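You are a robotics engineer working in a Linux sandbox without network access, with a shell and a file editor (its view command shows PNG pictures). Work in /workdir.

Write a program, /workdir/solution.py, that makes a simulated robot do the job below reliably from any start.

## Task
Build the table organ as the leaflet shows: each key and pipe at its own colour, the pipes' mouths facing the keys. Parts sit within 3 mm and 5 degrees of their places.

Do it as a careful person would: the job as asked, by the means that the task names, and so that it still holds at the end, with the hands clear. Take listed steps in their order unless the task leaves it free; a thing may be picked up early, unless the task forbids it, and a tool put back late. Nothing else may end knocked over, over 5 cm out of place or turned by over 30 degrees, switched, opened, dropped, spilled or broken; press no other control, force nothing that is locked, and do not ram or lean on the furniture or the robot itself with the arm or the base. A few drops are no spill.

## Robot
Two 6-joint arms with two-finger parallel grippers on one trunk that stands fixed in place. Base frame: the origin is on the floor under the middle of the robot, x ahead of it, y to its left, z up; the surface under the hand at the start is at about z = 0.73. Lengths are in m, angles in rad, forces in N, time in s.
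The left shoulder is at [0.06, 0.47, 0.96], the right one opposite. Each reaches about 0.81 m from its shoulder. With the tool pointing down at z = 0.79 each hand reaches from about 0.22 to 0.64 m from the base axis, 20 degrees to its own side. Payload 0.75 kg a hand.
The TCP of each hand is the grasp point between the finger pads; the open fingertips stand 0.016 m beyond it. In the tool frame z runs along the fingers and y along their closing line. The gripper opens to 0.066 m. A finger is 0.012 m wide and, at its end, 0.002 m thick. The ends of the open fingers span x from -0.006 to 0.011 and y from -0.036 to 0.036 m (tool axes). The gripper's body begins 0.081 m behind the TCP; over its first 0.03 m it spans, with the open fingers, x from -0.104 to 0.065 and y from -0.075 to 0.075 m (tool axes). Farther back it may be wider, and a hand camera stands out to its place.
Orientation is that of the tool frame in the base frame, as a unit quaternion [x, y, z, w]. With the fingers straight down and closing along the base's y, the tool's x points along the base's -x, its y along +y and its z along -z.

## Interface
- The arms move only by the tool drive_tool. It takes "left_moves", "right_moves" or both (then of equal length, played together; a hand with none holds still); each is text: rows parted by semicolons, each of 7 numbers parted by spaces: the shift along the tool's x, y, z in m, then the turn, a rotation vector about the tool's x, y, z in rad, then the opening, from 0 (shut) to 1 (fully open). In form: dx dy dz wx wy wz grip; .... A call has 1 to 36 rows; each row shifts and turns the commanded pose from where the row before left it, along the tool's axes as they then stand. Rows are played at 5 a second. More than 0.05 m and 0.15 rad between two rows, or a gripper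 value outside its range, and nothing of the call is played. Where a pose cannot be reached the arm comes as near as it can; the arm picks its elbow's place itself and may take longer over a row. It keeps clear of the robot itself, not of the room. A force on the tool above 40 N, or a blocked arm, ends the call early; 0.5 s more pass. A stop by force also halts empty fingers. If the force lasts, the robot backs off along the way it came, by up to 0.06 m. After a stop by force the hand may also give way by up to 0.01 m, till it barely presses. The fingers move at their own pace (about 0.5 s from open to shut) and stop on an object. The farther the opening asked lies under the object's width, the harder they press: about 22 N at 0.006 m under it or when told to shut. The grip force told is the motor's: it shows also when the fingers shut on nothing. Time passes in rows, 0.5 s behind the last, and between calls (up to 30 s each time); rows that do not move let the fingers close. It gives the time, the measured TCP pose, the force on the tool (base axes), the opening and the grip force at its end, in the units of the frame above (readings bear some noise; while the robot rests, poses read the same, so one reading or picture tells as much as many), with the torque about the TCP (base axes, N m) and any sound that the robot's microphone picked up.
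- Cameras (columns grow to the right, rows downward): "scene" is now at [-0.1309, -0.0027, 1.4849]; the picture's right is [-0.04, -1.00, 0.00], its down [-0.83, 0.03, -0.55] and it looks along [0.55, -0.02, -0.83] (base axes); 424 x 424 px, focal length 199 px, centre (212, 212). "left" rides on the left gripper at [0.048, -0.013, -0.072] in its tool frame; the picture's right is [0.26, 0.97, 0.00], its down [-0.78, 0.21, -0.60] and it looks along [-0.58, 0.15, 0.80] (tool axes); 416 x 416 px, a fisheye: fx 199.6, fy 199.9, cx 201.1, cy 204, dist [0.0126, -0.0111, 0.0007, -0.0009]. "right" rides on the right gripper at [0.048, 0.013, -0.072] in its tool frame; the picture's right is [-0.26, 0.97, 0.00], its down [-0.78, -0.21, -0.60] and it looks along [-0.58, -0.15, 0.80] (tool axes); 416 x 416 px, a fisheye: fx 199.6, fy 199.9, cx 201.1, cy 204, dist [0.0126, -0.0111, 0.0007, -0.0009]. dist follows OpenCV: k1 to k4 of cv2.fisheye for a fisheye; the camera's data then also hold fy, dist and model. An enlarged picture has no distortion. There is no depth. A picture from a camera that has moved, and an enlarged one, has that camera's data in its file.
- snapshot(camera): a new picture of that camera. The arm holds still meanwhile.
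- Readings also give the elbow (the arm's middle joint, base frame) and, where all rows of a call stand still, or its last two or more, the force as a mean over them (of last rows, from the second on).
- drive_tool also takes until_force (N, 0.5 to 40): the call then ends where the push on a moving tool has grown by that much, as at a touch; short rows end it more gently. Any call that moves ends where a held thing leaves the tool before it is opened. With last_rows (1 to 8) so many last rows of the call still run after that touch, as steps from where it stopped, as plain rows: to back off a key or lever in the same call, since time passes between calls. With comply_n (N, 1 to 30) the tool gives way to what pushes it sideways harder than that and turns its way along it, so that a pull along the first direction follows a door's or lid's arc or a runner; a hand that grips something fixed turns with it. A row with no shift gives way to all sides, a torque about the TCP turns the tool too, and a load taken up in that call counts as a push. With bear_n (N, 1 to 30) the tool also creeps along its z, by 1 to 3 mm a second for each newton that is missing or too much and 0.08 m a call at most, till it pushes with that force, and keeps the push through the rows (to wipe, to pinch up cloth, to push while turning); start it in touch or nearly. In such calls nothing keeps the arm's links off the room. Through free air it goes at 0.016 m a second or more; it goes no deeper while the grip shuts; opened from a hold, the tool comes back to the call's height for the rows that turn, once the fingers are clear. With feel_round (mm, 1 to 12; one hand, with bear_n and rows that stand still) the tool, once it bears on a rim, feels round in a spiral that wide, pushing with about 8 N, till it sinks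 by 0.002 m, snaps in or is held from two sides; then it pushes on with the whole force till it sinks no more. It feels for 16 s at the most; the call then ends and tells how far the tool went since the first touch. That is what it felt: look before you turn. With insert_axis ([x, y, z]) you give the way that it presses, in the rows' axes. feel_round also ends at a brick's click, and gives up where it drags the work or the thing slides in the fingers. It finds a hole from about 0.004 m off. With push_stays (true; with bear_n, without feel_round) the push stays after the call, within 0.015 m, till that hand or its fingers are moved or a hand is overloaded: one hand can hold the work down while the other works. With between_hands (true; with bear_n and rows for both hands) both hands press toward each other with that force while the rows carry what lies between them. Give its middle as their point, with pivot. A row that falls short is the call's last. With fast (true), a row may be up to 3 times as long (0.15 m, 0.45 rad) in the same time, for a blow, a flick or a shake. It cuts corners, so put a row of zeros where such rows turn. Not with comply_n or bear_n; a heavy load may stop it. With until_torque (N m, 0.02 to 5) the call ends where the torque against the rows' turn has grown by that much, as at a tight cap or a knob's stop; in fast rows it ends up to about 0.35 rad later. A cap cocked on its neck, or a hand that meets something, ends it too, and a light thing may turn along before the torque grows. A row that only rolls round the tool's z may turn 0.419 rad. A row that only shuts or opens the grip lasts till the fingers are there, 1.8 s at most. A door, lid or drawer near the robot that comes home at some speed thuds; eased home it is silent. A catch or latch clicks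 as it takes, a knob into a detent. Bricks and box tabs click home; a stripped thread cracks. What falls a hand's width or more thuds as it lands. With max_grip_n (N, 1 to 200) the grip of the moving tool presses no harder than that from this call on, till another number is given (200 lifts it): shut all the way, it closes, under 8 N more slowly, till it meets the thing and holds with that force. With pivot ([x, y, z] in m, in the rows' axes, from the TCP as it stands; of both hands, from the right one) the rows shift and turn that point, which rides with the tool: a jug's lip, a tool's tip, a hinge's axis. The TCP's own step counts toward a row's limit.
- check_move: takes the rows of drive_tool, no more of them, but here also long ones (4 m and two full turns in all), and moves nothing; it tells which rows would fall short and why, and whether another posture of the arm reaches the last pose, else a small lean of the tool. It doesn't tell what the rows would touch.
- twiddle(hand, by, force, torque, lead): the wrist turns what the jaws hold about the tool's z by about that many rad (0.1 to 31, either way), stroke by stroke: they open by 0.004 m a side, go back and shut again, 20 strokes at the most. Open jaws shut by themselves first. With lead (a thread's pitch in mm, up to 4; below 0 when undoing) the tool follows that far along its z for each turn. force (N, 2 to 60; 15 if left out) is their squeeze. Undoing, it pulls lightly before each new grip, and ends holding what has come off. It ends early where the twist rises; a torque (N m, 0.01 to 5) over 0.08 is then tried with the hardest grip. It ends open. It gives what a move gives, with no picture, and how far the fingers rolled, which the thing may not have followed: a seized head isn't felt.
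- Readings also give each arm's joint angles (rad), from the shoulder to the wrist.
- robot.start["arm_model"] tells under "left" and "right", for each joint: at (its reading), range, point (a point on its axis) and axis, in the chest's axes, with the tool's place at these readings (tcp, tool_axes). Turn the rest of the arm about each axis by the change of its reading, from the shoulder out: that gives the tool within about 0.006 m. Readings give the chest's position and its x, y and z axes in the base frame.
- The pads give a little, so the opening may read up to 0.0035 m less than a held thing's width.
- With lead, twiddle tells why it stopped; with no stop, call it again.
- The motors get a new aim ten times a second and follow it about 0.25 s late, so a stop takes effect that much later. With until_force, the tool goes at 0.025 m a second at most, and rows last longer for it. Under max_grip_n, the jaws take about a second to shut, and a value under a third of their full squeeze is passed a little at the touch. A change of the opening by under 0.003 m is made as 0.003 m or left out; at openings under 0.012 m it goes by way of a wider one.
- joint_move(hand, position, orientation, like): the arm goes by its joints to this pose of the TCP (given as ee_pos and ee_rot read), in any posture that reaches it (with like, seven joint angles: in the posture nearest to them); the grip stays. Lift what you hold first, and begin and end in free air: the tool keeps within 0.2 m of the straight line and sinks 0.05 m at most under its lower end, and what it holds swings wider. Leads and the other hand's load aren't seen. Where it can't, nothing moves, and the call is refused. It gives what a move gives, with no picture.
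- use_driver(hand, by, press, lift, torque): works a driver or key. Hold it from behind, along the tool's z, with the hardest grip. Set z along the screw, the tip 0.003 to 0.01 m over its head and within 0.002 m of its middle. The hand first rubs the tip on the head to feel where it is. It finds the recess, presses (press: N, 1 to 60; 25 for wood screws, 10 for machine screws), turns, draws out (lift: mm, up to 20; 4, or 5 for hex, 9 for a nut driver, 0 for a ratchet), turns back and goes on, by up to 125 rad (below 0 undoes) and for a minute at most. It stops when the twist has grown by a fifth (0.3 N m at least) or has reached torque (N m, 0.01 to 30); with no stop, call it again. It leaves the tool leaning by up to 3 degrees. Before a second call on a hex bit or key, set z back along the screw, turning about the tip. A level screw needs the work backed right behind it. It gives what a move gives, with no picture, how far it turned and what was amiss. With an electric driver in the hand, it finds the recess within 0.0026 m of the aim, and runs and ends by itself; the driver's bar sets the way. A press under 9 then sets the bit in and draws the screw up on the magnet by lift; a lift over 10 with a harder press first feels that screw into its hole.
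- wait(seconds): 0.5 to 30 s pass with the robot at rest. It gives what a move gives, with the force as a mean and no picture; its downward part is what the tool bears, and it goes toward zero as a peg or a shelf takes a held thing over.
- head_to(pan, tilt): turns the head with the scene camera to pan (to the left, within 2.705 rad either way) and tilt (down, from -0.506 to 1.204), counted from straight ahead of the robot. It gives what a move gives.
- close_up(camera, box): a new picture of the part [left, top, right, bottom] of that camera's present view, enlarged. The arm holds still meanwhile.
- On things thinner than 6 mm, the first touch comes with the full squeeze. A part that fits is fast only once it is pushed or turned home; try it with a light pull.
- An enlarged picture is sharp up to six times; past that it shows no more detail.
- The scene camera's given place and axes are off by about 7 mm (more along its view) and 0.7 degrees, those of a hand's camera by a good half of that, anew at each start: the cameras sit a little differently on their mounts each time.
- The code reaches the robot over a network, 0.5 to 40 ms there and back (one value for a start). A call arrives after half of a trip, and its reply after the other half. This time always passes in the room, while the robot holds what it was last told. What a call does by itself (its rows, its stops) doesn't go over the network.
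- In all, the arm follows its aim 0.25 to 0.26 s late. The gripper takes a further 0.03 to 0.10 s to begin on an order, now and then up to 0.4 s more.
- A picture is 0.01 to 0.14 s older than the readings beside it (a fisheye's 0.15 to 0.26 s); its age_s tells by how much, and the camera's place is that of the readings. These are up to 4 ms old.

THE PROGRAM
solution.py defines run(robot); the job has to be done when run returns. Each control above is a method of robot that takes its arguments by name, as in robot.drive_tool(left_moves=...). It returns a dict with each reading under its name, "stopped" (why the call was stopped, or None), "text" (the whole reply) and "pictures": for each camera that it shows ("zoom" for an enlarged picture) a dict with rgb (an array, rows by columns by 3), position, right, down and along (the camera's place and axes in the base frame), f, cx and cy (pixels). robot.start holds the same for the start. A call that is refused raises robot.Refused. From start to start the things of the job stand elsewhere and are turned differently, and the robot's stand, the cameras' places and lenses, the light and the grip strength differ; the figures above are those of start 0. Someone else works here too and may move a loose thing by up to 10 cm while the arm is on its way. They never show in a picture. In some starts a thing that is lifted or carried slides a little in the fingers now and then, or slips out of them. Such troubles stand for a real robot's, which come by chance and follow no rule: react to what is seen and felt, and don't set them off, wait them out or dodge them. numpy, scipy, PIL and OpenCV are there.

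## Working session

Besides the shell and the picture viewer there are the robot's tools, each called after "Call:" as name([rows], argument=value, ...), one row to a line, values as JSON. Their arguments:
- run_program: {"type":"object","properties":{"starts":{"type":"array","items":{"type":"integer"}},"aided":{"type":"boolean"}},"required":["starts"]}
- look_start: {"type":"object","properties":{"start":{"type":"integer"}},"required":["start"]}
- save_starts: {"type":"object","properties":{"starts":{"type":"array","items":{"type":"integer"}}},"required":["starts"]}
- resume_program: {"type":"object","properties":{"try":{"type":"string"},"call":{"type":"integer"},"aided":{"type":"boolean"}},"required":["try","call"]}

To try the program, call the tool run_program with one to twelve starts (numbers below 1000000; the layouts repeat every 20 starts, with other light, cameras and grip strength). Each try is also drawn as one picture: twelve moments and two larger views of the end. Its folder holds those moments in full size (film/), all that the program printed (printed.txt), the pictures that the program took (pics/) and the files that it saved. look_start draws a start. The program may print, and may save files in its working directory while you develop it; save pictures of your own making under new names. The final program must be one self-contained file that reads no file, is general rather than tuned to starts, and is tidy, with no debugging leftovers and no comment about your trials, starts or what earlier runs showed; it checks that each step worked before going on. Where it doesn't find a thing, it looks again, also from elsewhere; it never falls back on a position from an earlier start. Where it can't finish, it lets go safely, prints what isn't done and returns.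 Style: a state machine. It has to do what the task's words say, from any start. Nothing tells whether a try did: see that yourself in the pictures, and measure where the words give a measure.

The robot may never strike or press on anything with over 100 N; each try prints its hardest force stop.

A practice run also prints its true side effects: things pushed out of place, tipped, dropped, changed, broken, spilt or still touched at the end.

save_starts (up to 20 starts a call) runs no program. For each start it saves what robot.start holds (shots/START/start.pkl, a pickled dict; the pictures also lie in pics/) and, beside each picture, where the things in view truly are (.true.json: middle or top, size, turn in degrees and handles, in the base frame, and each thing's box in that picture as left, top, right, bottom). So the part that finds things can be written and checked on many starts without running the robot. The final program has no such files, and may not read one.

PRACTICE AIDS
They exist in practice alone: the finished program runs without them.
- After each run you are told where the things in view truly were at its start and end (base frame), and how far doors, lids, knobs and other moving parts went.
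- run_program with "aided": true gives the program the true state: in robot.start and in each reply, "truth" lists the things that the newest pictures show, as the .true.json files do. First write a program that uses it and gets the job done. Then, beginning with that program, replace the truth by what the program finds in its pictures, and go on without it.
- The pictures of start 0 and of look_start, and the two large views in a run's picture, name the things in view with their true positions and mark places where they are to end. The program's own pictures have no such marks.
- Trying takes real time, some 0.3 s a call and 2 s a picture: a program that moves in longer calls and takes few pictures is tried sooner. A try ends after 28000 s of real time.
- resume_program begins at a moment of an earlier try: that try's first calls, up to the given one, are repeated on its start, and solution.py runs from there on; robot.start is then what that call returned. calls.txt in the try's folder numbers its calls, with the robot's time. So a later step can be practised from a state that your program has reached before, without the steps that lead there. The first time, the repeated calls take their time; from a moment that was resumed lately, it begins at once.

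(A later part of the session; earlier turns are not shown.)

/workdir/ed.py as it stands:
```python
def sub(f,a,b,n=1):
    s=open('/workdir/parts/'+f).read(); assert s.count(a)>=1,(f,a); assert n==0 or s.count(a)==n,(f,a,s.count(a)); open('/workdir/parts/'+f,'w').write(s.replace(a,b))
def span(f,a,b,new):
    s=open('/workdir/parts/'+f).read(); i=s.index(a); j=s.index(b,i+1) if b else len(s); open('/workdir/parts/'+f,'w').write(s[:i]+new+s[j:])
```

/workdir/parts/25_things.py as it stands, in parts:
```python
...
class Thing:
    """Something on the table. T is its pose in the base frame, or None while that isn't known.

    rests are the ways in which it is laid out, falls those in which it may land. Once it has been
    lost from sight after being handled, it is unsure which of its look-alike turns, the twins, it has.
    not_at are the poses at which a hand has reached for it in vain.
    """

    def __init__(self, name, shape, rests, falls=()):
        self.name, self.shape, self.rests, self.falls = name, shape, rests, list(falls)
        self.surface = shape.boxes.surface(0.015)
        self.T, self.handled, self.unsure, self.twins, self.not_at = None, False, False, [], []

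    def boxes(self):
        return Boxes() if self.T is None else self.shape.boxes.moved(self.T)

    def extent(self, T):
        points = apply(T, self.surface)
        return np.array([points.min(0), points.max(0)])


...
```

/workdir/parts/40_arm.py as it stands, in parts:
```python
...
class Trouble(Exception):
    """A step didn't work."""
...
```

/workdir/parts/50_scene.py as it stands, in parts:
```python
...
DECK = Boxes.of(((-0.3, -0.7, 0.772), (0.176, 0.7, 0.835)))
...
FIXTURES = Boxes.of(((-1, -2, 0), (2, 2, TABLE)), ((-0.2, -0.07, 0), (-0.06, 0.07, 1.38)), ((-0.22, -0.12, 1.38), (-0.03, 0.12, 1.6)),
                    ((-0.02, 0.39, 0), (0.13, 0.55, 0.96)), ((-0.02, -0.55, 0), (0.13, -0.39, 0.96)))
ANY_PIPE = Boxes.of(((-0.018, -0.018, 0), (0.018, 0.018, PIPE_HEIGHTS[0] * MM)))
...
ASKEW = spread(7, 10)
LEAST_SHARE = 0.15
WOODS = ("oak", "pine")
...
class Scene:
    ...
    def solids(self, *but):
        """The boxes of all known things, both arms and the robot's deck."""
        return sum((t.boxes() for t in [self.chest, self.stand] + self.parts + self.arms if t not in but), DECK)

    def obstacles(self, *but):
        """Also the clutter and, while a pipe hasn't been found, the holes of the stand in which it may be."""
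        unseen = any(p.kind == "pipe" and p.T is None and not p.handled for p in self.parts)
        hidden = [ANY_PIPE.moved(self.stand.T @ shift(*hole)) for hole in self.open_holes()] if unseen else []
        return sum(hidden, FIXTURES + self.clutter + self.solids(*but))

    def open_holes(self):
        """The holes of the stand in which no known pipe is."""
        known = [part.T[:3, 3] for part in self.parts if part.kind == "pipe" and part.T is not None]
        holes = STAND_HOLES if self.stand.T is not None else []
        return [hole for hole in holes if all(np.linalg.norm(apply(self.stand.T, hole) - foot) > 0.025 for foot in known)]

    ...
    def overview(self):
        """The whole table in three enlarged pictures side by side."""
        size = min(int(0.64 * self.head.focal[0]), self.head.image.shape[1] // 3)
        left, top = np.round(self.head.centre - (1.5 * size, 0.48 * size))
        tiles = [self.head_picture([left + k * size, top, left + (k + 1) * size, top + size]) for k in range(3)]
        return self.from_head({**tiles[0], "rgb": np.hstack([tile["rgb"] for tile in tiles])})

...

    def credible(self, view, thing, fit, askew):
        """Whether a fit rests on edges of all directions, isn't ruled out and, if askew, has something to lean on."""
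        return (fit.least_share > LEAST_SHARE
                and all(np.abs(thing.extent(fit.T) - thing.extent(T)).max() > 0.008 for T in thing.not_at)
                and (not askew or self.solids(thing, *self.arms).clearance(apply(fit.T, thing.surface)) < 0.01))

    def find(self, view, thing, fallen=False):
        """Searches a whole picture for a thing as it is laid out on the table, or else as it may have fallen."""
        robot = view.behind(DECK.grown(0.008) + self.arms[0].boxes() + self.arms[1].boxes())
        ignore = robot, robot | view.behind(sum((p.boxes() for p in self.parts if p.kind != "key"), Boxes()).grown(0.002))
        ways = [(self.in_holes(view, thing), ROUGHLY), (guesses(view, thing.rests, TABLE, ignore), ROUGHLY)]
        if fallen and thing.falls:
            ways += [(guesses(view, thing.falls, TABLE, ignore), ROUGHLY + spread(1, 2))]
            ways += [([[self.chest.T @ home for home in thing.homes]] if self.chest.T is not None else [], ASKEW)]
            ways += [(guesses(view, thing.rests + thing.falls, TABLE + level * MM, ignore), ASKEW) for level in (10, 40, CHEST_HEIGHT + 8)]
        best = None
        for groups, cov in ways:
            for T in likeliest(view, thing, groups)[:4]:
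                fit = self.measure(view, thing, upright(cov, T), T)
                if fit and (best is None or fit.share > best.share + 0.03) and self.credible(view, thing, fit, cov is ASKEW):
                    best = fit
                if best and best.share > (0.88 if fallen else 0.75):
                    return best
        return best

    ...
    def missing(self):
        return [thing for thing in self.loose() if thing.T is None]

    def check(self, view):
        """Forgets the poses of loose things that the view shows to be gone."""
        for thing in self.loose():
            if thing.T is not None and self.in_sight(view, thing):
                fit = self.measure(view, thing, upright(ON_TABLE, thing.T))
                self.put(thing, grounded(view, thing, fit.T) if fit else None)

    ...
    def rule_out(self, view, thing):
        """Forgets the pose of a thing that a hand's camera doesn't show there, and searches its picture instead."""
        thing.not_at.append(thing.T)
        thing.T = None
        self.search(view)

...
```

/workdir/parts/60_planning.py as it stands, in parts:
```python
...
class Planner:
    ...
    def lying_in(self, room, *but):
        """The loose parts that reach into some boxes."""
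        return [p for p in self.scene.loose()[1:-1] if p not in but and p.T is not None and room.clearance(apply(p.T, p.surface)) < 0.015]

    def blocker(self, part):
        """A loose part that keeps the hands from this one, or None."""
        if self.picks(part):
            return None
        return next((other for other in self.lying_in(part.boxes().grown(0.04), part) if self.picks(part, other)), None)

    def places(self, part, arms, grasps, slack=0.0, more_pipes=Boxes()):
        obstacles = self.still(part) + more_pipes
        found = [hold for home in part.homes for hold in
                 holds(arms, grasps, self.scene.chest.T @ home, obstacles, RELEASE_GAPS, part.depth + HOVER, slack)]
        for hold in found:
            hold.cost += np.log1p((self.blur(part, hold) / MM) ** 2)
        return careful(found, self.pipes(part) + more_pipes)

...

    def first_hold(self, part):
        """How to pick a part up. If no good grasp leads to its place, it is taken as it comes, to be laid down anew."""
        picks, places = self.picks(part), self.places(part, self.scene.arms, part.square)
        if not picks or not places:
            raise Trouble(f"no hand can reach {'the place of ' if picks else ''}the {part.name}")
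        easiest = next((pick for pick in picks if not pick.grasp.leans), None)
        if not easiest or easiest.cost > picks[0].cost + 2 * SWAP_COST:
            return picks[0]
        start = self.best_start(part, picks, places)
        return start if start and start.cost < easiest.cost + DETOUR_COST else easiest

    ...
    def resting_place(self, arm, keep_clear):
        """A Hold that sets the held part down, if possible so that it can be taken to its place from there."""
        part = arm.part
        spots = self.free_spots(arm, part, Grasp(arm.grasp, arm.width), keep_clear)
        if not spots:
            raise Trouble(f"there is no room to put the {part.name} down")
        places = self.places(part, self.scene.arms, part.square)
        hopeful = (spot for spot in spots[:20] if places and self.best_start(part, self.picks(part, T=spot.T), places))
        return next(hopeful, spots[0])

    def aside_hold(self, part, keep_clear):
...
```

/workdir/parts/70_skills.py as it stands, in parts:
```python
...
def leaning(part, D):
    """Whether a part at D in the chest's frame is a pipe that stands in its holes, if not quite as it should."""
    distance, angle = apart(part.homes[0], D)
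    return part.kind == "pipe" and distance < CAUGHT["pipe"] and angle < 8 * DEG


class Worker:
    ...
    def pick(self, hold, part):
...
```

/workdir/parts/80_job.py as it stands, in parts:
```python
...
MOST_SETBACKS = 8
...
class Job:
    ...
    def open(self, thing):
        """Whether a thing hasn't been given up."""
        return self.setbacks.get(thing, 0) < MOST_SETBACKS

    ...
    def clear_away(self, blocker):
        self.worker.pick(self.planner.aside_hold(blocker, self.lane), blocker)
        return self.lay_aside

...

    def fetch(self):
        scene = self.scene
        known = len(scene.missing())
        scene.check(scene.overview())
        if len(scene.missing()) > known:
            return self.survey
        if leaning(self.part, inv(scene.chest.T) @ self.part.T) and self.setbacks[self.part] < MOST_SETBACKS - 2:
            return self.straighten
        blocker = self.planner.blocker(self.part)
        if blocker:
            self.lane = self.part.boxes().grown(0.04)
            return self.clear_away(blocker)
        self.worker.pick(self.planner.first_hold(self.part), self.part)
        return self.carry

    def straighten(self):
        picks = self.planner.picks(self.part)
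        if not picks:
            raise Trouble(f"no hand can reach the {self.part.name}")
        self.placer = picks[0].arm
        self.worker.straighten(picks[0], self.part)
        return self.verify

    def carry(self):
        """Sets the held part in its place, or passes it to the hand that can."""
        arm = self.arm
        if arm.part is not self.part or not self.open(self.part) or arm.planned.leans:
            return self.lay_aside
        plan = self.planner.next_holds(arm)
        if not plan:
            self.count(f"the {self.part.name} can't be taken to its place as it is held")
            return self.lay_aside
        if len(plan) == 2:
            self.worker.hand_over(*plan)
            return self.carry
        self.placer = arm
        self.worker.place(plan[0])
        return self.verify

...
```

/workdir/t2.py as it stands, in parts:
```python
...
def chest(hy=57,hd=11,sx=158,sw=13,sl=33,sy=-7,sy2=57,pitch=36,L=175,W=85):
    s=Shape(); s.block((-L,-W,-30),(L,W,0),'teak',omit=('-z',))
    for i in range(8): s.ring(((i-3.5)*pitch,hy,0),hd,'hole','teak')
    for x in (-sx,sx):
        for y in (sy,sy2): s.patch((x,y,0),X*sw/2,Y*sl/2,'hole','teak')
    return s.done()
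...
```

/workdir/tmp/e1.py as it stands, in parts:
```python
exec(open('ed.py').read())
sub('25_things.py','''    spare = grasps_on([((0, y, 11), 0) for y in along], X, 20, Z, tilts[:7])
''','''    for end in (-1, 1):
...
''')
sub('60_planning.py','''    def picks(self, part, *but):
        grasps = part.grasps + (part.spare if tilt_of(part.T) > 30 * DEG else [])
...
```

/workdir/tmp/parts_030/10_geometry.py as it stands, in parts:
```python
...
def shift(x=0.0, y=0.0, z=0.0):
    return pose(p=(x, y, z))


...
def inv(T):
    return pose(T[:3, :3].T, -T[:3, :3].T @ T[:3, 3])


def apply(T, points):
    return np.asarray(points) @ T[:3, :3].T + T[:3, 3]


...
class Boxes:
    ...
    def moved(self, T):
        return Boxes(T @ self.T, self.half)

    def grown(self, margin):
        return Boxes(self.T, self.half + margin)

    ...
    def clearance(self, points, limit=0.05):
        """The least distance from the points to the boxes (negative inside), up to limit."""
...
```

```bash
cd /workdir && python - <<'EOF'
exec(open('ed.py').read())
span('50_scene.py','    def credible(','    def find(','''    def credible(self, thing, fit, askew):
        """Whether a fit rests on edges of all directions, isn't ruled out and, if askew, has something to lean on."""
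        points = apply(fit.T, thing.surface)
        return (fit.least_share > LEAST_SHARE
                and all(np.abs(thing.extent(fit.T) - thing.extent(T)).max() > 0.008 for T in thing.not_at)
                and (not askew or DECK.clearance(points) > -0.004 and self.solids(thing, *self.arms).clearance(points) < 0.01))

''')
sub('50_scene.py','self.credible(view, thing, fit,','self.credible(thing, fit,')
sub('50_scene.py','LEAST_SHARE = 0.15','LEAST_SHARE = 0.12')
span('50_scene.py','    def obstacles(','    def open_holes(','''    def obstacles(self, *but):
        """Also the clutter, and the places where a missing part may be: the stand's open holes, and where it seemed to be."""
        unseen = any(p.kind == "pipe" and p.T is None and not p.handled for p in self.parts)
        hidden = [ANY_PIPE.moved(self.stand.T @ shift(*hole)) for hole in self.open_holes()] if unseen else []
        hidden += [part.shape.boxes.moved(T) for part in self.parts if part.T is None for T in part.not_at]
        return sum(hidden, FIXTURES + self.clutter + self.solids(*but))

''')
sub('50_scene.py','''Forgets the pose of a thing that a hand's camera doesn't show there, and searches its picture instead.''','''Forgets a pose at which a thing can't be taken, and searches a picture for another.''')
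sub('25_things.py','not_at are the poses at which a hand has reached for it in vain.','not_at are the poses at which it seemed to be, but couldn\'t be taken.')
span('80_job.py','    def fetch(self):','    def carry(self):','''    def fetch(self):
        """Picks the part up, or what is in its way. A pipe that merely leans in its holes is set upright instead."""
        scene, part = self.scene, self.part
        known, view = len(scene.missing()), scene.overview()
        scene.check(view)
        if len(scene.missing()) > known:
            return self.survey
        picks = self.planner.picks(part)
        if not picks:
            self.lane = part.boxes().grown(0.04)
            for blocker in self.planner.lying_in(self.lane, part):
                if self.planner.picks(part, blocker):
                    return self.clear_away(blocker)
            scene.rule_out(view, part)
            raise Trouble(f"no hand can reach the {part.name}")
        if leaning(part, inv(scene.chest.T) @ part.T) and self.setbacks[part] < MOST_SETBACKS - 2:
            self.placer = picks[0].arm
            self.worker.straighten(picks[0], part)
            return self.verify
        self.worker.pick(self.planner.first_hold(part, picks), part)
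        return self.carry

''')
span('60_planning.py','    def blocker(self, part):','    def places(','')
sub('60_planning.py','''    def first_hold(self, part):''','''    def first_hold(self, part, picks):''')
sub('60_planning.py','''        picks, places = self.picks(part), self.places(part, self.scene.arms, part.square)
        if not picks or not places:
            raise Trouble(f"no hand can reach {'the place of ' if picks else ''}the {part.name}")
''','''        places = self.places(part, self.scene.arms, part.square)
        if not places:
            raise Trouble(f"no hand can reach the place of the {part.name}")
''')
EOF
grep -n "first_hold" mock.py dev/debug.py t2*.py f2.py | cut -c1-150; sed -n 124,145p mock.py | cut -c1-220; grep -n "class Boxes" -A62 parts/10_geometry.py | grep -n "def clearance" -A12
```

```text
mock.py:125:_wrap(Planner,'first_hold',lambda h,s,p:print('[%d] %s:'%(s.scene.robot.calls,p.name),_desc(h)))
dev/debug.py:54:_wrap(Planner,'first_hold',lambda h,s,p:print('[%d %.0fs] %s:'%(DBG['calls'],DBG['t'],p.name),_desc(h)))
t27.py:5:old=Planner.first_hold
t27.py:19:Planner.first_hold=fh
f2.py:24:            h=w.planner.first_hold(p); c='L' if h.grasp.leans else '.' if any(b.arm is h.arm and b.grasp is h.grasp.square for b in B) else '
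def _desc(h): g=h.grasp.T; return '%s tip%s z%s q%s gap%.0f cost%.2f'%(h.arm.side,(apply(g,FINGERTIP)*1e3).round(0),g[:3,2].round(1),h.qs[0].round(1),h.gap*1e3,h.cost)
_wrap(Planner,'first_hold',lambda h,s,p:print('[%d] %s:'%(s.scene.robot.calls,p.name),_desc(h)))
_wrap(Planner,'next_holds',lambda hs,s,a:(print('  next',' | '.join(_desc(h) for h in hs)),s.scene.robot.events.append('swap') if len(hs)==2 else 0))
_wrap(Planner,'pull',lambda r,s:r and s.scene.robot.ev('pull %s'%((r[1].T-r[0].T)[:2,3]*1e3).round(0)))
_wrap(Worker,'set_down',lambda r,w,a,k:w.robot.ev('aside'))
_wrap(Job,'count',lambda r,j,t:isinstance(t,(Trouble,str)) or traceback.print_exc(file=sys.stdout))
def trial(n,seed,verbose):
    R=Mock(n,seed); t=time.time(); buf=io.StringIO()
    with contextlib.redirect_stdout(buf):
        try: J=Job(R); J.run()
        except Exception: traceback.print_exc(file=sys.stdout)
    txt=buf.getvalue(); open('tmp/mock_%d_%d.txt'%(n,seed),'w').write(txt)
    bad=[p.name for p in R.W.parts if p.seat is None or not in_place(p,p.seat)]; E=R.events
    from collections import Counter
    print('%d:%d'%(n,seed),'OK' if not bad else 'FAIL %s'%bad[:3],'calls',R.calls,'%.0fs'%(time.time()-t),'swaps',E.count('swap'),'aside',E.count('aside'),[e for e in E if e not in('swap','aside')][:8],
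          dict(Counter(l[9:60] for l in txt.splitlines() if l.startswith('Setback') and not any(w in l for w in('left the tool',"pipe doesn't sit")))),'TRACEBACK'*('Traceback' in txt),flush=True)
    if verbose: print(txt)
    return R,J
if __name__=='__main__':
    for a in sys.argv[1:]:
        if '=' in a: OPT[a.split('=')[0]]=float(a.split('=')[1])
        elif a!='-v': trial(int(a.split(':')[0]),int((a+':0').split(':')[1]),'-v' in sys.argv)
31:142-    def clearance(self, points, limit=0.05):
32-143-        """The least distance from the points to the boxes (negative inside), up to limit."""
33-144-        lo, hi = points.min(0), points.max(0)
34-145-        reach = np.einsum("nij,nj->ni", np.abs(self.T[:, :3, :3]), self.half) + limit
35-146-        close = self.only(((self.T[:, :3, 3] + reach > lo) & (self.T[:, :3, 3] - reach < hi)).all(1))
36-147-        if not len(close.T):
37-148-            return limit
38-149-        d = np.abs(close.local(points)) - close.half[:, None]
39-150-        deepest = d.max(2).min()
40-151-        if deepest <= 0 or deepest > limit:
41-152-            return min(deepest, limit)
42-153-        return min(limit, np.sqrt((np.maximum(d, 0) ** 2).sum(2).min()))
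43-154-
```

```bash
cd /workdir && ls && wc -l parts/*.py && cat build.sh && cat dev/debug.py && cat dev/todo.py && sed -n 110,140p mock.py
```

```text
build.sh
dev
ed.py
f1.py
f2.py
f3.py
f4.py
f5.py
f6.py
f7.py
f8.py
f9.py
fric.py
g1.py
kin.py
kin2.py
kin3.py
lib.py
mall.sh
mock.py
mont.py
mp.sh
parts
pics
runs
shots
show.py
show2.py
solution.py
src
st1.py
start0
t1.py
t10.py
t11.py
t12.py
t13.py
t14.py
t15.py
t16.py
t17.py
t18.py
t19.py
t2.py
t20.py
t21.py
t22.py
t23.py
t24.py
t25.py
t26.py
t27.py
t28.py
t29.py
t3.py
t30.py
t31.py
t32.py
t33.py
t34.py
t35.py
t4.py
t4b.py
t5.py
t6.py
t7.py
t8.py
t9.py
tmp
v.sh
v2.sh
    13 parts/00_head.py
   173 parts/10_geometry.py
   100 parts/15_build.py
   193 parts/20_parts.py
   169 parts/25_things.py
   264 parts/30_vision.py
   214 parts/40_arm.py
   319 parts/50_scene.py
   421 parts/60_planning.py
   304 parts/70_skills.py
   223 parts/80_job.py
  2393 total
#!/bin/bash
# build.sh [extra files]
cd /workdir; python - "$@" <<'P'
import glob,sys
s='\n\n'.join(open(f).read().rstrip('\n')+'\n' for f in sorted(glob.glob('parts/*.py')))
for f in sys.argv[1:]: s+=open(f).read()
open('solution.py','w').write(s); compile(s,'solution.py','exec')
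P


# ======== development only
import pickle, time, traceback, os, warnings
warnings.filterwarnings("ignore",message="Gimbal")
np.set_printoptions(suppress=True,linewidth=220,precision=2)
DBG={'n':0,'moves':[],'truth':{},'fits':[],'calls':0,'t':0,'pic':0}
def _tw(t):
    n=t['name']; w=n.split(); T=flat(*t['centre'],t['yaw']*DEG)
    if 'chest' in n: return 'chest',T@shift(z=.027),t['tilt']
    if 'rail' in n: return 'key rail',T@shift(z=-.0185),t['tilt']
    if 'rack' in n: return 'pipe rack',T@shift(z=-.02),t['tilt']
    if w[-1]=='key': return w[0]+' key',T@shift(z=-.008),t['tilt']
    if w[-1]=='pipe' and w[0] in COLOURS: return w[0]+' pipe',T@shift(0,.0015,-PIPE_HEIGHTS[COLOURS.index(w[0])]/2e3),t['tilt']
    return n,T,t['tilt']
class Spy:
    def __init__(s,r): s.r=r; s.start=r.start; s.Refused=r.Refused
    def __getattr__(s,n):
        def f(**k):
            DBG['calls']+=1
            try: r=getattr(s.r,n)(**k)
            except s.Refused as e: print('  REFUSED',DBG['calls'],n,str(e)[:200]); DBG['calls']-=1; raise
            DBG['t']=r.get('t',DBG['t']); DBG['reply']=r
            if r.get('pictures'): DBG['pic']=DBG['calls']
            if r.get('stopped'): print('  STOPPED',DBG['calls'],n,r['stopped'])
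            if n in('joint_move','drive_tool') and any(w in r['text'].lower() for w in('thud','short','click','heard')): print('  TEXT',DBG['calls'],r['text'][:260].replace('\n',' '))
            if 'truth' in r: DBG['truth']={a:(b,c) for a,b,c in map(_tw,r['truth'])}
            return r
        return f
def _wrap(cls,name,after):
    old=getattr(cls,name)
    def new(*a,**k):
        r=old(*a,**k); after(r,*a,**k); return r
    setattr(cls,name,new)
_old_note=Arm.note
def _note(s,reply):
    b=s.read; r=_old_note(s,reply); DBG['moves'].append((s.side,s.command.copy(),b,s.read.copy(),s.part is not None,DBG['calls'],reply[s.side+'_contact_force'])); return r
Arm.note=_note
_old_locate=locate
def locate(view,shape,T,cov,cover,tries=2):
    f=_old_locate(view,shape,T,cov,cover,tries); DBG['last']=(T,cov,cover,f.T.copy(),f.share,f.found); return f
def _measured(r,scene,view,thing,*a,**k):
    T,cov,cover,Tf,share,found=DBG['last']
    DBG['fits'].append(dict(pic=DBG['pic'],name=thing.name,T0=T,cov=cov,cover=(cover.T.astype('f4'),cover.half.astype('f4')),T=Tf,share=share,found=found,cam=view.T,ok=r is not None,truth=DBG['truth'].get(thing.name),white=scene.white))
    if r is None and DBG.get('loud') and found>=20 and share>.3: print('   nofit',DBG['pic'],thing.name,'%.2f'%share,found)
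_wrap(Scene,'measure',_measured)
def _sighted(D,w,arm):
    p=arm.part; home=min(p.homes,key=lambda H:apart(H,D)[1]); m=(apply(D,p.feet)-apply(home,p.feet))*1e3; F=DBG['fits'][-4:]; tr=''
    if p.name in DBG['truth'] and 'chest' in DBG['truth']: tr='true %s'%((inv(DBG['truth']['chest'][0])@DBG['truth'][p.name][0]@inv(home))[:3,3]*0+(apply(inv(DBG['truth']['chest'][0])@DBG['truth'][p.name][0],p.feet.mean(0))-apply(home,p.feet.mean(0)))*1e3).round(0)
    print('   %d'%DBG['pic'],m[0].round(1),m[1].round(1),'rot',(to_twist(inv(home)@D)[3:]/DEG).round(1),' '.join('%.2f'%f['share'] for f in F),tr)
_wrap(Worker,'sight_over_chest',_sighted)
def _desc(h): 
    g=h.grasp.T; return '%s tip%s z%s x%s q%s gap%.0f cost%.2f'%(h.arm.side,(apply(g,FINGERTIP)*1e3).round(0),g[:3,2].round(1),g[:3,0].round(1),h.qs[0].round(1),h.gap*1e3,h.cost)
_wrap(Planner,'first_hold',lambda h,s,p:print('[%d %.0fs] %s:'%(DBG['calls'],DBG['t'],p.name),_desc(h)))
_wrap(Planner,'next_holds',lambda hs,s,a:print('  next [%d]'%DBG['calls'],' | '.join(_desc(h) for h in hs)))
_wrap(Planner,'pull',lambda r,s:r and print('pull [%d]'%DBG['calls'],_desc(r[0]),(r[1].T-r[0].T)[:2,3]*1e3))
_wrap(Planner,'aside_hold',lambda h,s,p,k:print('aside [%d]'%DBG['calls'],p.name,_desc(h)))
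_wrap(Worker,'set_down',lambda r,w,a,k:print('  set down [%d]'%DBG['calls'],a.T[:3,3]*1e3))
_wrap(Worker,'close_on',lambda r,w,h,p,*a:print('  closed [%d] w%.1f'%(DBG['calls'],h.arm.width*1e3),'off',(to_twist(inv(h.grasp.T)@r)/np.r_[[MM]*3,[DEG]*3]).round(1)))
_wrap(Worker,'calibrate',lambda r,w:print('calibrated [%d]'%DBG['calls'],[(a.offset*1e3).round(0) for a in w.scene.arms],[(to_twist(inv(CAMERA_MOUNTS[a.side])@a.mount)*1e3).round(1) for a in w.scene.arms],(to_twist(w.scene.head_error)*1e3).round(1),w.scene.chest.T[:2,3]*1e3,round(yaw_of(w.scene.chest.T)/DEG,1)))
def _verified(r,job):
    p=job.part; H=p.home_near(p.seat); print('  SEATED [%d]'%DBG['calls'],p.name,(to_twist(inv(H)@p.seat)/np.r_[[MM]*3,[DEG]*3]).round(1),'%.2f'%DBG['fits'][-1]['share'])
def _found(D,w,view,p):
    F=DBG['fits'][-2:]
    print('   onchest %d'%DBG['pic'],p.name,None if D is None else (to_twist(inv(p.home_near(D))@D)/np.r_[[MM]*3,[DEG]*3]).round(1),' '.join('%.2f/%d'%(f['share'],f['found']) for f in F),'' if D is not None and in_place(p,D) else 'BAD')
_wrap(Worker,'find_on_chest',_found)
_wrap(Job,'survey',lambda r,j:print('survey [%d] missing'%DBG['calls'],[t.name for t in j.scene.missing()],'chest',j.scene.chest.T[:2,3]*1e3,'%.1f'%(yaw_of(j.scene.chest.T)/DEG)))
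_wrap(Job,'look_around',lambda r,j:print('looked [%d] missing'%DBG['calls'],[t.name for t in j.scene.missing()]))
def _skip(r,j,robot):
    for i,p in enumerate(j.scene.parts):
        if i not in TODO: j.setbacks[p]=MOST_SETBACKS
_wrap(Job,'__init__',_skip)
_wrap(Job,'count',lambda r,j,t:isinstance(t,(Trouble,str)) or traceback.print_exc(file=__import__('sys').stdout))
_wrap(Scene,'identify',lambda r,sc,v,t,*a,**k:np.allclose(r,np.eye(4)) or print('  TWIN',DBG['pic'],t.name,(to_twist(r)[3:]/DEG).round(0),['%.2f/%d'%(f['share'],f['found']) for f in DBG['fits'][-4:]]))
_wrap(Scene,'discover',lambda r,sc,v,t,f:t.handled and print('  found',DBG['pic'],t.name,(t.T[:3,3]*1e3).round(0),(Rotation.from_matrix(t.T[:3,:3]).as_euler('ZXY')/DEG).round(0),'%.2f'%f.share))
TODO=range(18); MOST_SETBACKS=5
QUIET=True
_old_run=run
def run(robot):
    import sys,io
    t=time.time(); out=sys.stdout; DBG['loud']=1; sys.stdout=open('full.txt','w',buffering=1)
    try: _old_run(Spy(robot))
    except Exception: traceback.print_exc(file=__import__('sys').stdout)
    pickle.dump({k:DBG[k] for k in('moves','fits')},open('log.pkl','wb')); print('real %.0fs cpu %.0fs'%(time.time()-t,time.process_time()))
    sys.stdout.close(); sys.stdout=out; txt=open('full.txt').read().splitlines()
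    print('\n'.join([l[:150] for l in txt[:-3] if l.startswith(('Setback','Traceback'))][:12]+[l[:200] for l in txt[-2:-1]]))
TODO=range(18)
    f=_measure(sc,view,thing,ROUGHLY,T)
    if f: f.share=.9
    return f
def _offsets(sc,sights,head=None):
    if head: sc.calibrated=True; sc.chest.T=sc.robot.W.chest.T.copy()
def _count(sc,*a): sc.robot.calls+=1; return sc.head
Scene.hand_view=_hand; Scene.aim_head=_aim; Scene.head_view=_count; Scene.overview=_count; Scene.measure=_measure; Scene.find=_find; Scene.fit_offsets=_offsets; Scene.fit_mount=lambda *a:None
def _clutter(sc,v): sc.clutter=Boxes.of(((.78,-.6,TABLE),(.9,.6,1.)))
Scene.mark_clutter=_clutter
def _wrap(cls,name,after):
    old=getattr(cls,name)
    def new(*a,**k):
        r=old(*a,**k); after(r,*a,**k); return r
    setattr(cls,name,new)
def _desc(h): g=h.grasp.T; return '%s tip%s z%s q%s gap%.0f cost%.2f'%(h.arm.side,(apply(g,FINGERTIP)*1e3).round(0),g[:3,2].round(1),h.qs[0].round(1),h.gap*1e3,h.cost)
_wrap(Planner,'first_hold',lambda h,s,p:print('[%d] %s:'%(s.scene.robot.calls,p.name),_desc(h)))
_wrap(Planner,'next_holds',lambda hs,s,a:(print('  next',' | '.join(_desc(h) for h in hs)),s.scene.robot.events.append('swap') if len(hs)==2 else 0))
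_wrap(Planner,'pull',lambda r,s:r and s.scene.robot.ev('pull %s'%((r[1].T-r[0].T)[:2,3]*1e3).round(0)))
_wrap(Worker,'set_down',lambda r,w,a,k:w.robot.ev('aside'))
_wrap(Job,'count',lambda r,j,t:isinstance(t,(Trouble,str)) or traceback.print_exc(file=sys.stdout))
def trial(n,seed,verbose):
    R=Mock(n,seed); t=time.time(); buf=io.StringIO()
    with contextlib.redirect_stdout(buf):
        try: J=Job(R); J.run()
        except Exception: traceback.print_exc(file=sys.stdout)
    txt=buf.getvalue(); open('tmp/mock_%d_%d.txt'%(n,seed),'w').write(txt)
    bad=[p.name for p in R.W.parts if p.seat is None or not in_place(p,p.seat)]; E=R.events
    from collections import Counter
    print('%d:%d'%(n,seed),'OK' if not bad else 'FAIL %s'%bad[:3],'calls',R.calls,'%.0fs'%(time.time()-t),'swaps',E.count('swap'),'aside',E.count('aside'),[e for e in E if e not in('swap','aside')][:8],
          dict(Counter(l[9:60] for l in txt.splitlines() if l.startswith('Setback') and not any(w in l for w in('left the tool',"pipe doesn't sit")))),'TRACEBACK'*('Traceback' in txt),flush=True)
    if verbose: print(txt)
```

```bash
cd /workdir && cat parts/80_job.py
```

```text
# ---------------------------------------------------------------- the job

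MOST_SETBACKS = 8
MOST_PULLS = 4
MOST_STATES = 1000
CLEAR_VIEW = 65


class Job:
    """The state machine. Each state does one step and returns the next state, or None at the end."""

    def __init__(self, robot):
        self.robot, self.worker = robot, Worker(robot)
        self.scene, self.planner = self.worker.scene, self.worker.planner
        self.part = self.placer = None
        self.lane, self.sought, self.inspected, self.pulls = Boxes(), set(), 0, 0
        self.setbacks = {part: 0 for part in self.scene.parts + [None]}

    @property
    def arm(self):
        """The arm that holds a part, or None."""
        return next((arm for arm in self.scene.arms if arm.part), None)

    def run(self):
        state = self.begin
        for _ in range(MOST_STATES):
            try:
                state = state()
            except (Trouble, self.robot.Refused, ValueError) as trouble:
                self.count(trouble)
                state = self.regain if isinstance(trouble, Astray) else self.recover
            if state is None or self.setbacks[None] >= MOST_SETBACKS:
                break
        self.leave()

    def count(self, trouble):
        """Books a setback on the part at hand, or on the whole job once that part has been given up."""
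        print(f"Setback: {trouble}.")
        if self.setbacks[self.part] > MOST_SETBACKS:
            self.part = None
        self.setbacks[self.part] += 1
        self.worker.shun()

    def open(self, thing):
        """Whether a thing hasn't been given up."""
        return self.setbacks.get(thing, 0) < MOST_SETBACKS

    def begin(self):
        self.scene.aim_head()
        return self.survey

    def survey(self):
        """Finds everything with the head's camera, the hands out of its way."""
        scene = self.scene
        for arm in scene.arms:
            self.worker.park(arm)
        view = scene.overview()
        scene.check(view)
        scene.search(view)
        if scene.chest.T is None:
            self.worker.look_around()
        if scene.chest.T is None:
            raise Trouble("the chest isn't to be seen")
        scene.mark_clutter(view)
        if not scene.calibrated:
            return self.calibrate
        if self.arm:
            return self.carry
        return self.look_around if any(thing is self.part or thing not in self.sought for thing in scene.missing()) else self.arrange

    def calibrate(self):
        self.worker.calibrate()
        for thing in self.scene.loose()[1:]:
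            thing.T = None
        return self.survey

    def look_around(self):
        self.sought = set(self.scene.missing())
        self.worker.look_around()
        return self.arrange

    def arrange(self):
        """Pulls the chest nearer if a place on it is out of reach, after laying aside what is in its way."""
        chest, self.lane = self.scene.chest, Boxes()
        slots_free = not any(part.kind == "bridge" for part in self.scene.riders(chest))
        pull = slots_free and self.pulls < MOST_PULLS and not self.planner.within_reach(chest.T) and self.planner.pull()
        if not pull or self.setbacks[None] > MOST_SETBACKS / 2:
            return self.choose
        self.part = None
        self.lane = sum((chest.shape.boxes.moved(between(pull[0].T, pull[1].T, t)) for t in (0.3, 0.6, 1.0)), Boxes())
        for blocker in self.planner.lying_in(self.lane):
            return self.clear_away(blocker)
        self.pulls += 1
        self.worker.pull_chest(*pull)
        return self.survey

    def clear_away(self, blocker):
        self.worker.pick(self.planner.aside_hold(blocker, self.lane), blocker)
        return self.lay_aside

    def choose(self):
        """Takes up the next part in the leaflet's order. Each finished step of the leaflet is inspected first."""
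        parts, self.worker.trying = self.scene.parts, None
        todo = [part for part in parts if part.seat is None and self.open(part)]
        self.part, step = (todo[0], todo[0].step) if todo else (None, parts[-1].step + 1)
        if step > self.inspected:
            return self.inspect
        self.inspected = step
        pipes = [part for part in todo if part.step == step and part.kind == "pipe"]
        if pipes and all(pipe.T is not None for pipe in pipes):
            self.part = next((pipe for pipe in pipes if pipe.handled), None) or self.planner.first_pipe(pipes)
        if self.part and self.part.T is None:
            self.part.not_at.clear()
            self.part.handled |= self.setbacks[self.part] > 1
            raise Trouble(f"the {self.part.name} isn't to be seen")
        return self.part and self.fetch

    def fetch(self):
        """Picks the part up, or what is in its way. A pipe that merely leans in its holes is set upright instead."""
        scene, part = self.scene, self.part
        known, view = len(scene.missing()), scene.overview()
        scene.check(view)
        if len(scene.missing()) > known:
            return self.survey
        picks = self.planner.picks(part)
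        if not picks:
            self.lane = part.boxes().grown(0.04)
            for blocker in self.planner.lying_in(self.lane, part):
                if self.planner.picks(part, blocker):
                    return self.clear_away(blocker)
            scene.rule_out(view, part)
            raise Trouble(f"no hand can reach the {part.name}")
        if leaning(part, inv(scene.chest.T) @ part.T) and self.setbacks[part] < MOST_SETBACKS - 2:
            self.placer = picks[0].arm
            self.worker.straighten(picks[0], part)
            return self.verify
        self.worker.pick(self.planner.first_hold(part, picks), part)
        return self.carry

    def carry(self):
        """Sets the held part in its place, or passes it to the hand that can."""
        arm = self.arm
        if arm.part is not self.part or not self.open(self.part) or arm.planned.leans:
            return self.lay_aside
        plan = self.planner.next_holds(arm)
        if not plan:
            self.count(f"the {self.part.name} can't be taken to its place as it is held")
            return self.lay_aside
        if len(plan) == 2:
            self.worker.hand_over(*plan)
            return self.carry
        self.placer = arm
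        self.worker.place(plan[0])
        return self.verify

    def verify(self):
        """Checks that the part that was let go sits in its place."""
        scene, part, arm = self.scene, self.part, self.placer
        D = self.worker.find_on_chest(scene.hand_view(arm), part)
        if D is None or not in_place(part, D) or part.unsure:
            self.worker.park(arm)
            D = self.worker.find_on_chest(scene.head_view(apply(scene.chest.T, ORGAN)), part)
        self.record(part, D)
        return self.choose

    def record(self, part, D):
        part.T = None if D is None else self.scene.chest.T @ D
        part.seat = D if D is not None and in_place(part, D) else None
        if part.seat is None:
            raise Trouble(f"the {part.name} doesn't sit right")

    def recover(self):
        """After a setback: goes on with what is still in a hand, else looks at the table anew."""
        self.regain()
        return self.carry if self.arm else self.survey

    def regain(self):
        """Takes the hands clear, and looks at the table anew."""
        for arm in sorted(self.scene.arms, key=lambda a: a.part is not None):
            arm.settle()
            if arm.part and arm.width < EMPTY_GRIP:
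                arm.part.T = arm.part = None
            arm.unlock()
            self.worker.withdraw(arm)
        return self.survey

    def lay_aside(self):
        """Puts down a part that is in the way, is held askew or won't go into its place."""
        self.worker.set_down(self.arm, self.lane)
        return self.survey

    def inspect(self):
        """Looks the organ over with the hands clear. A part that has come out of its place is taken up again."""
        scene, worker = self.scene, self.worker
        for arm in scene.arms:
            worker.park(arm)
        view = scene.head_view(apply(scene.chest.T, ORGAN))
        seated = [part for part in scene.parts if part.seat is not None]
        free = [part for part in seated if self.open(part) and not any(other.locks(part) for other in seated)]
        seen = [(part, worker.find_on_chest(view, part), scene.showing(view, part)) for part in free if scene.in_sight(view, part)]
        for self.part, D, showing in seen:
            if D is None or not in_place(self.part, D):
                if D is None or showing < CLEAR_VIEW:
                    D = worker.find_on_chest(worker.near_view(self.part), self.part)
                self.record(self.part, D)
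        self.inspected += 1
        return self.choose

    def leave(self):
        """Frees the hands as gently as may be, takes them clear and tells what isn't done."""
        for arm in self.scene.arms:
            try:
                if arm.part:
                    self.worker.let_down(arm)
                self.worker.park(arm)
            except (Trouble, self.robot.Refused) as trouble:
                print(f"Setback: {trouble}.")
        undone = [part.name for part in self.scene.parts if part.seat is None]
        print("Not in place: " + ", ".join(undone) + "." if undone else "The organ is built.")


def run(robot):
    Job(robot).run()
```

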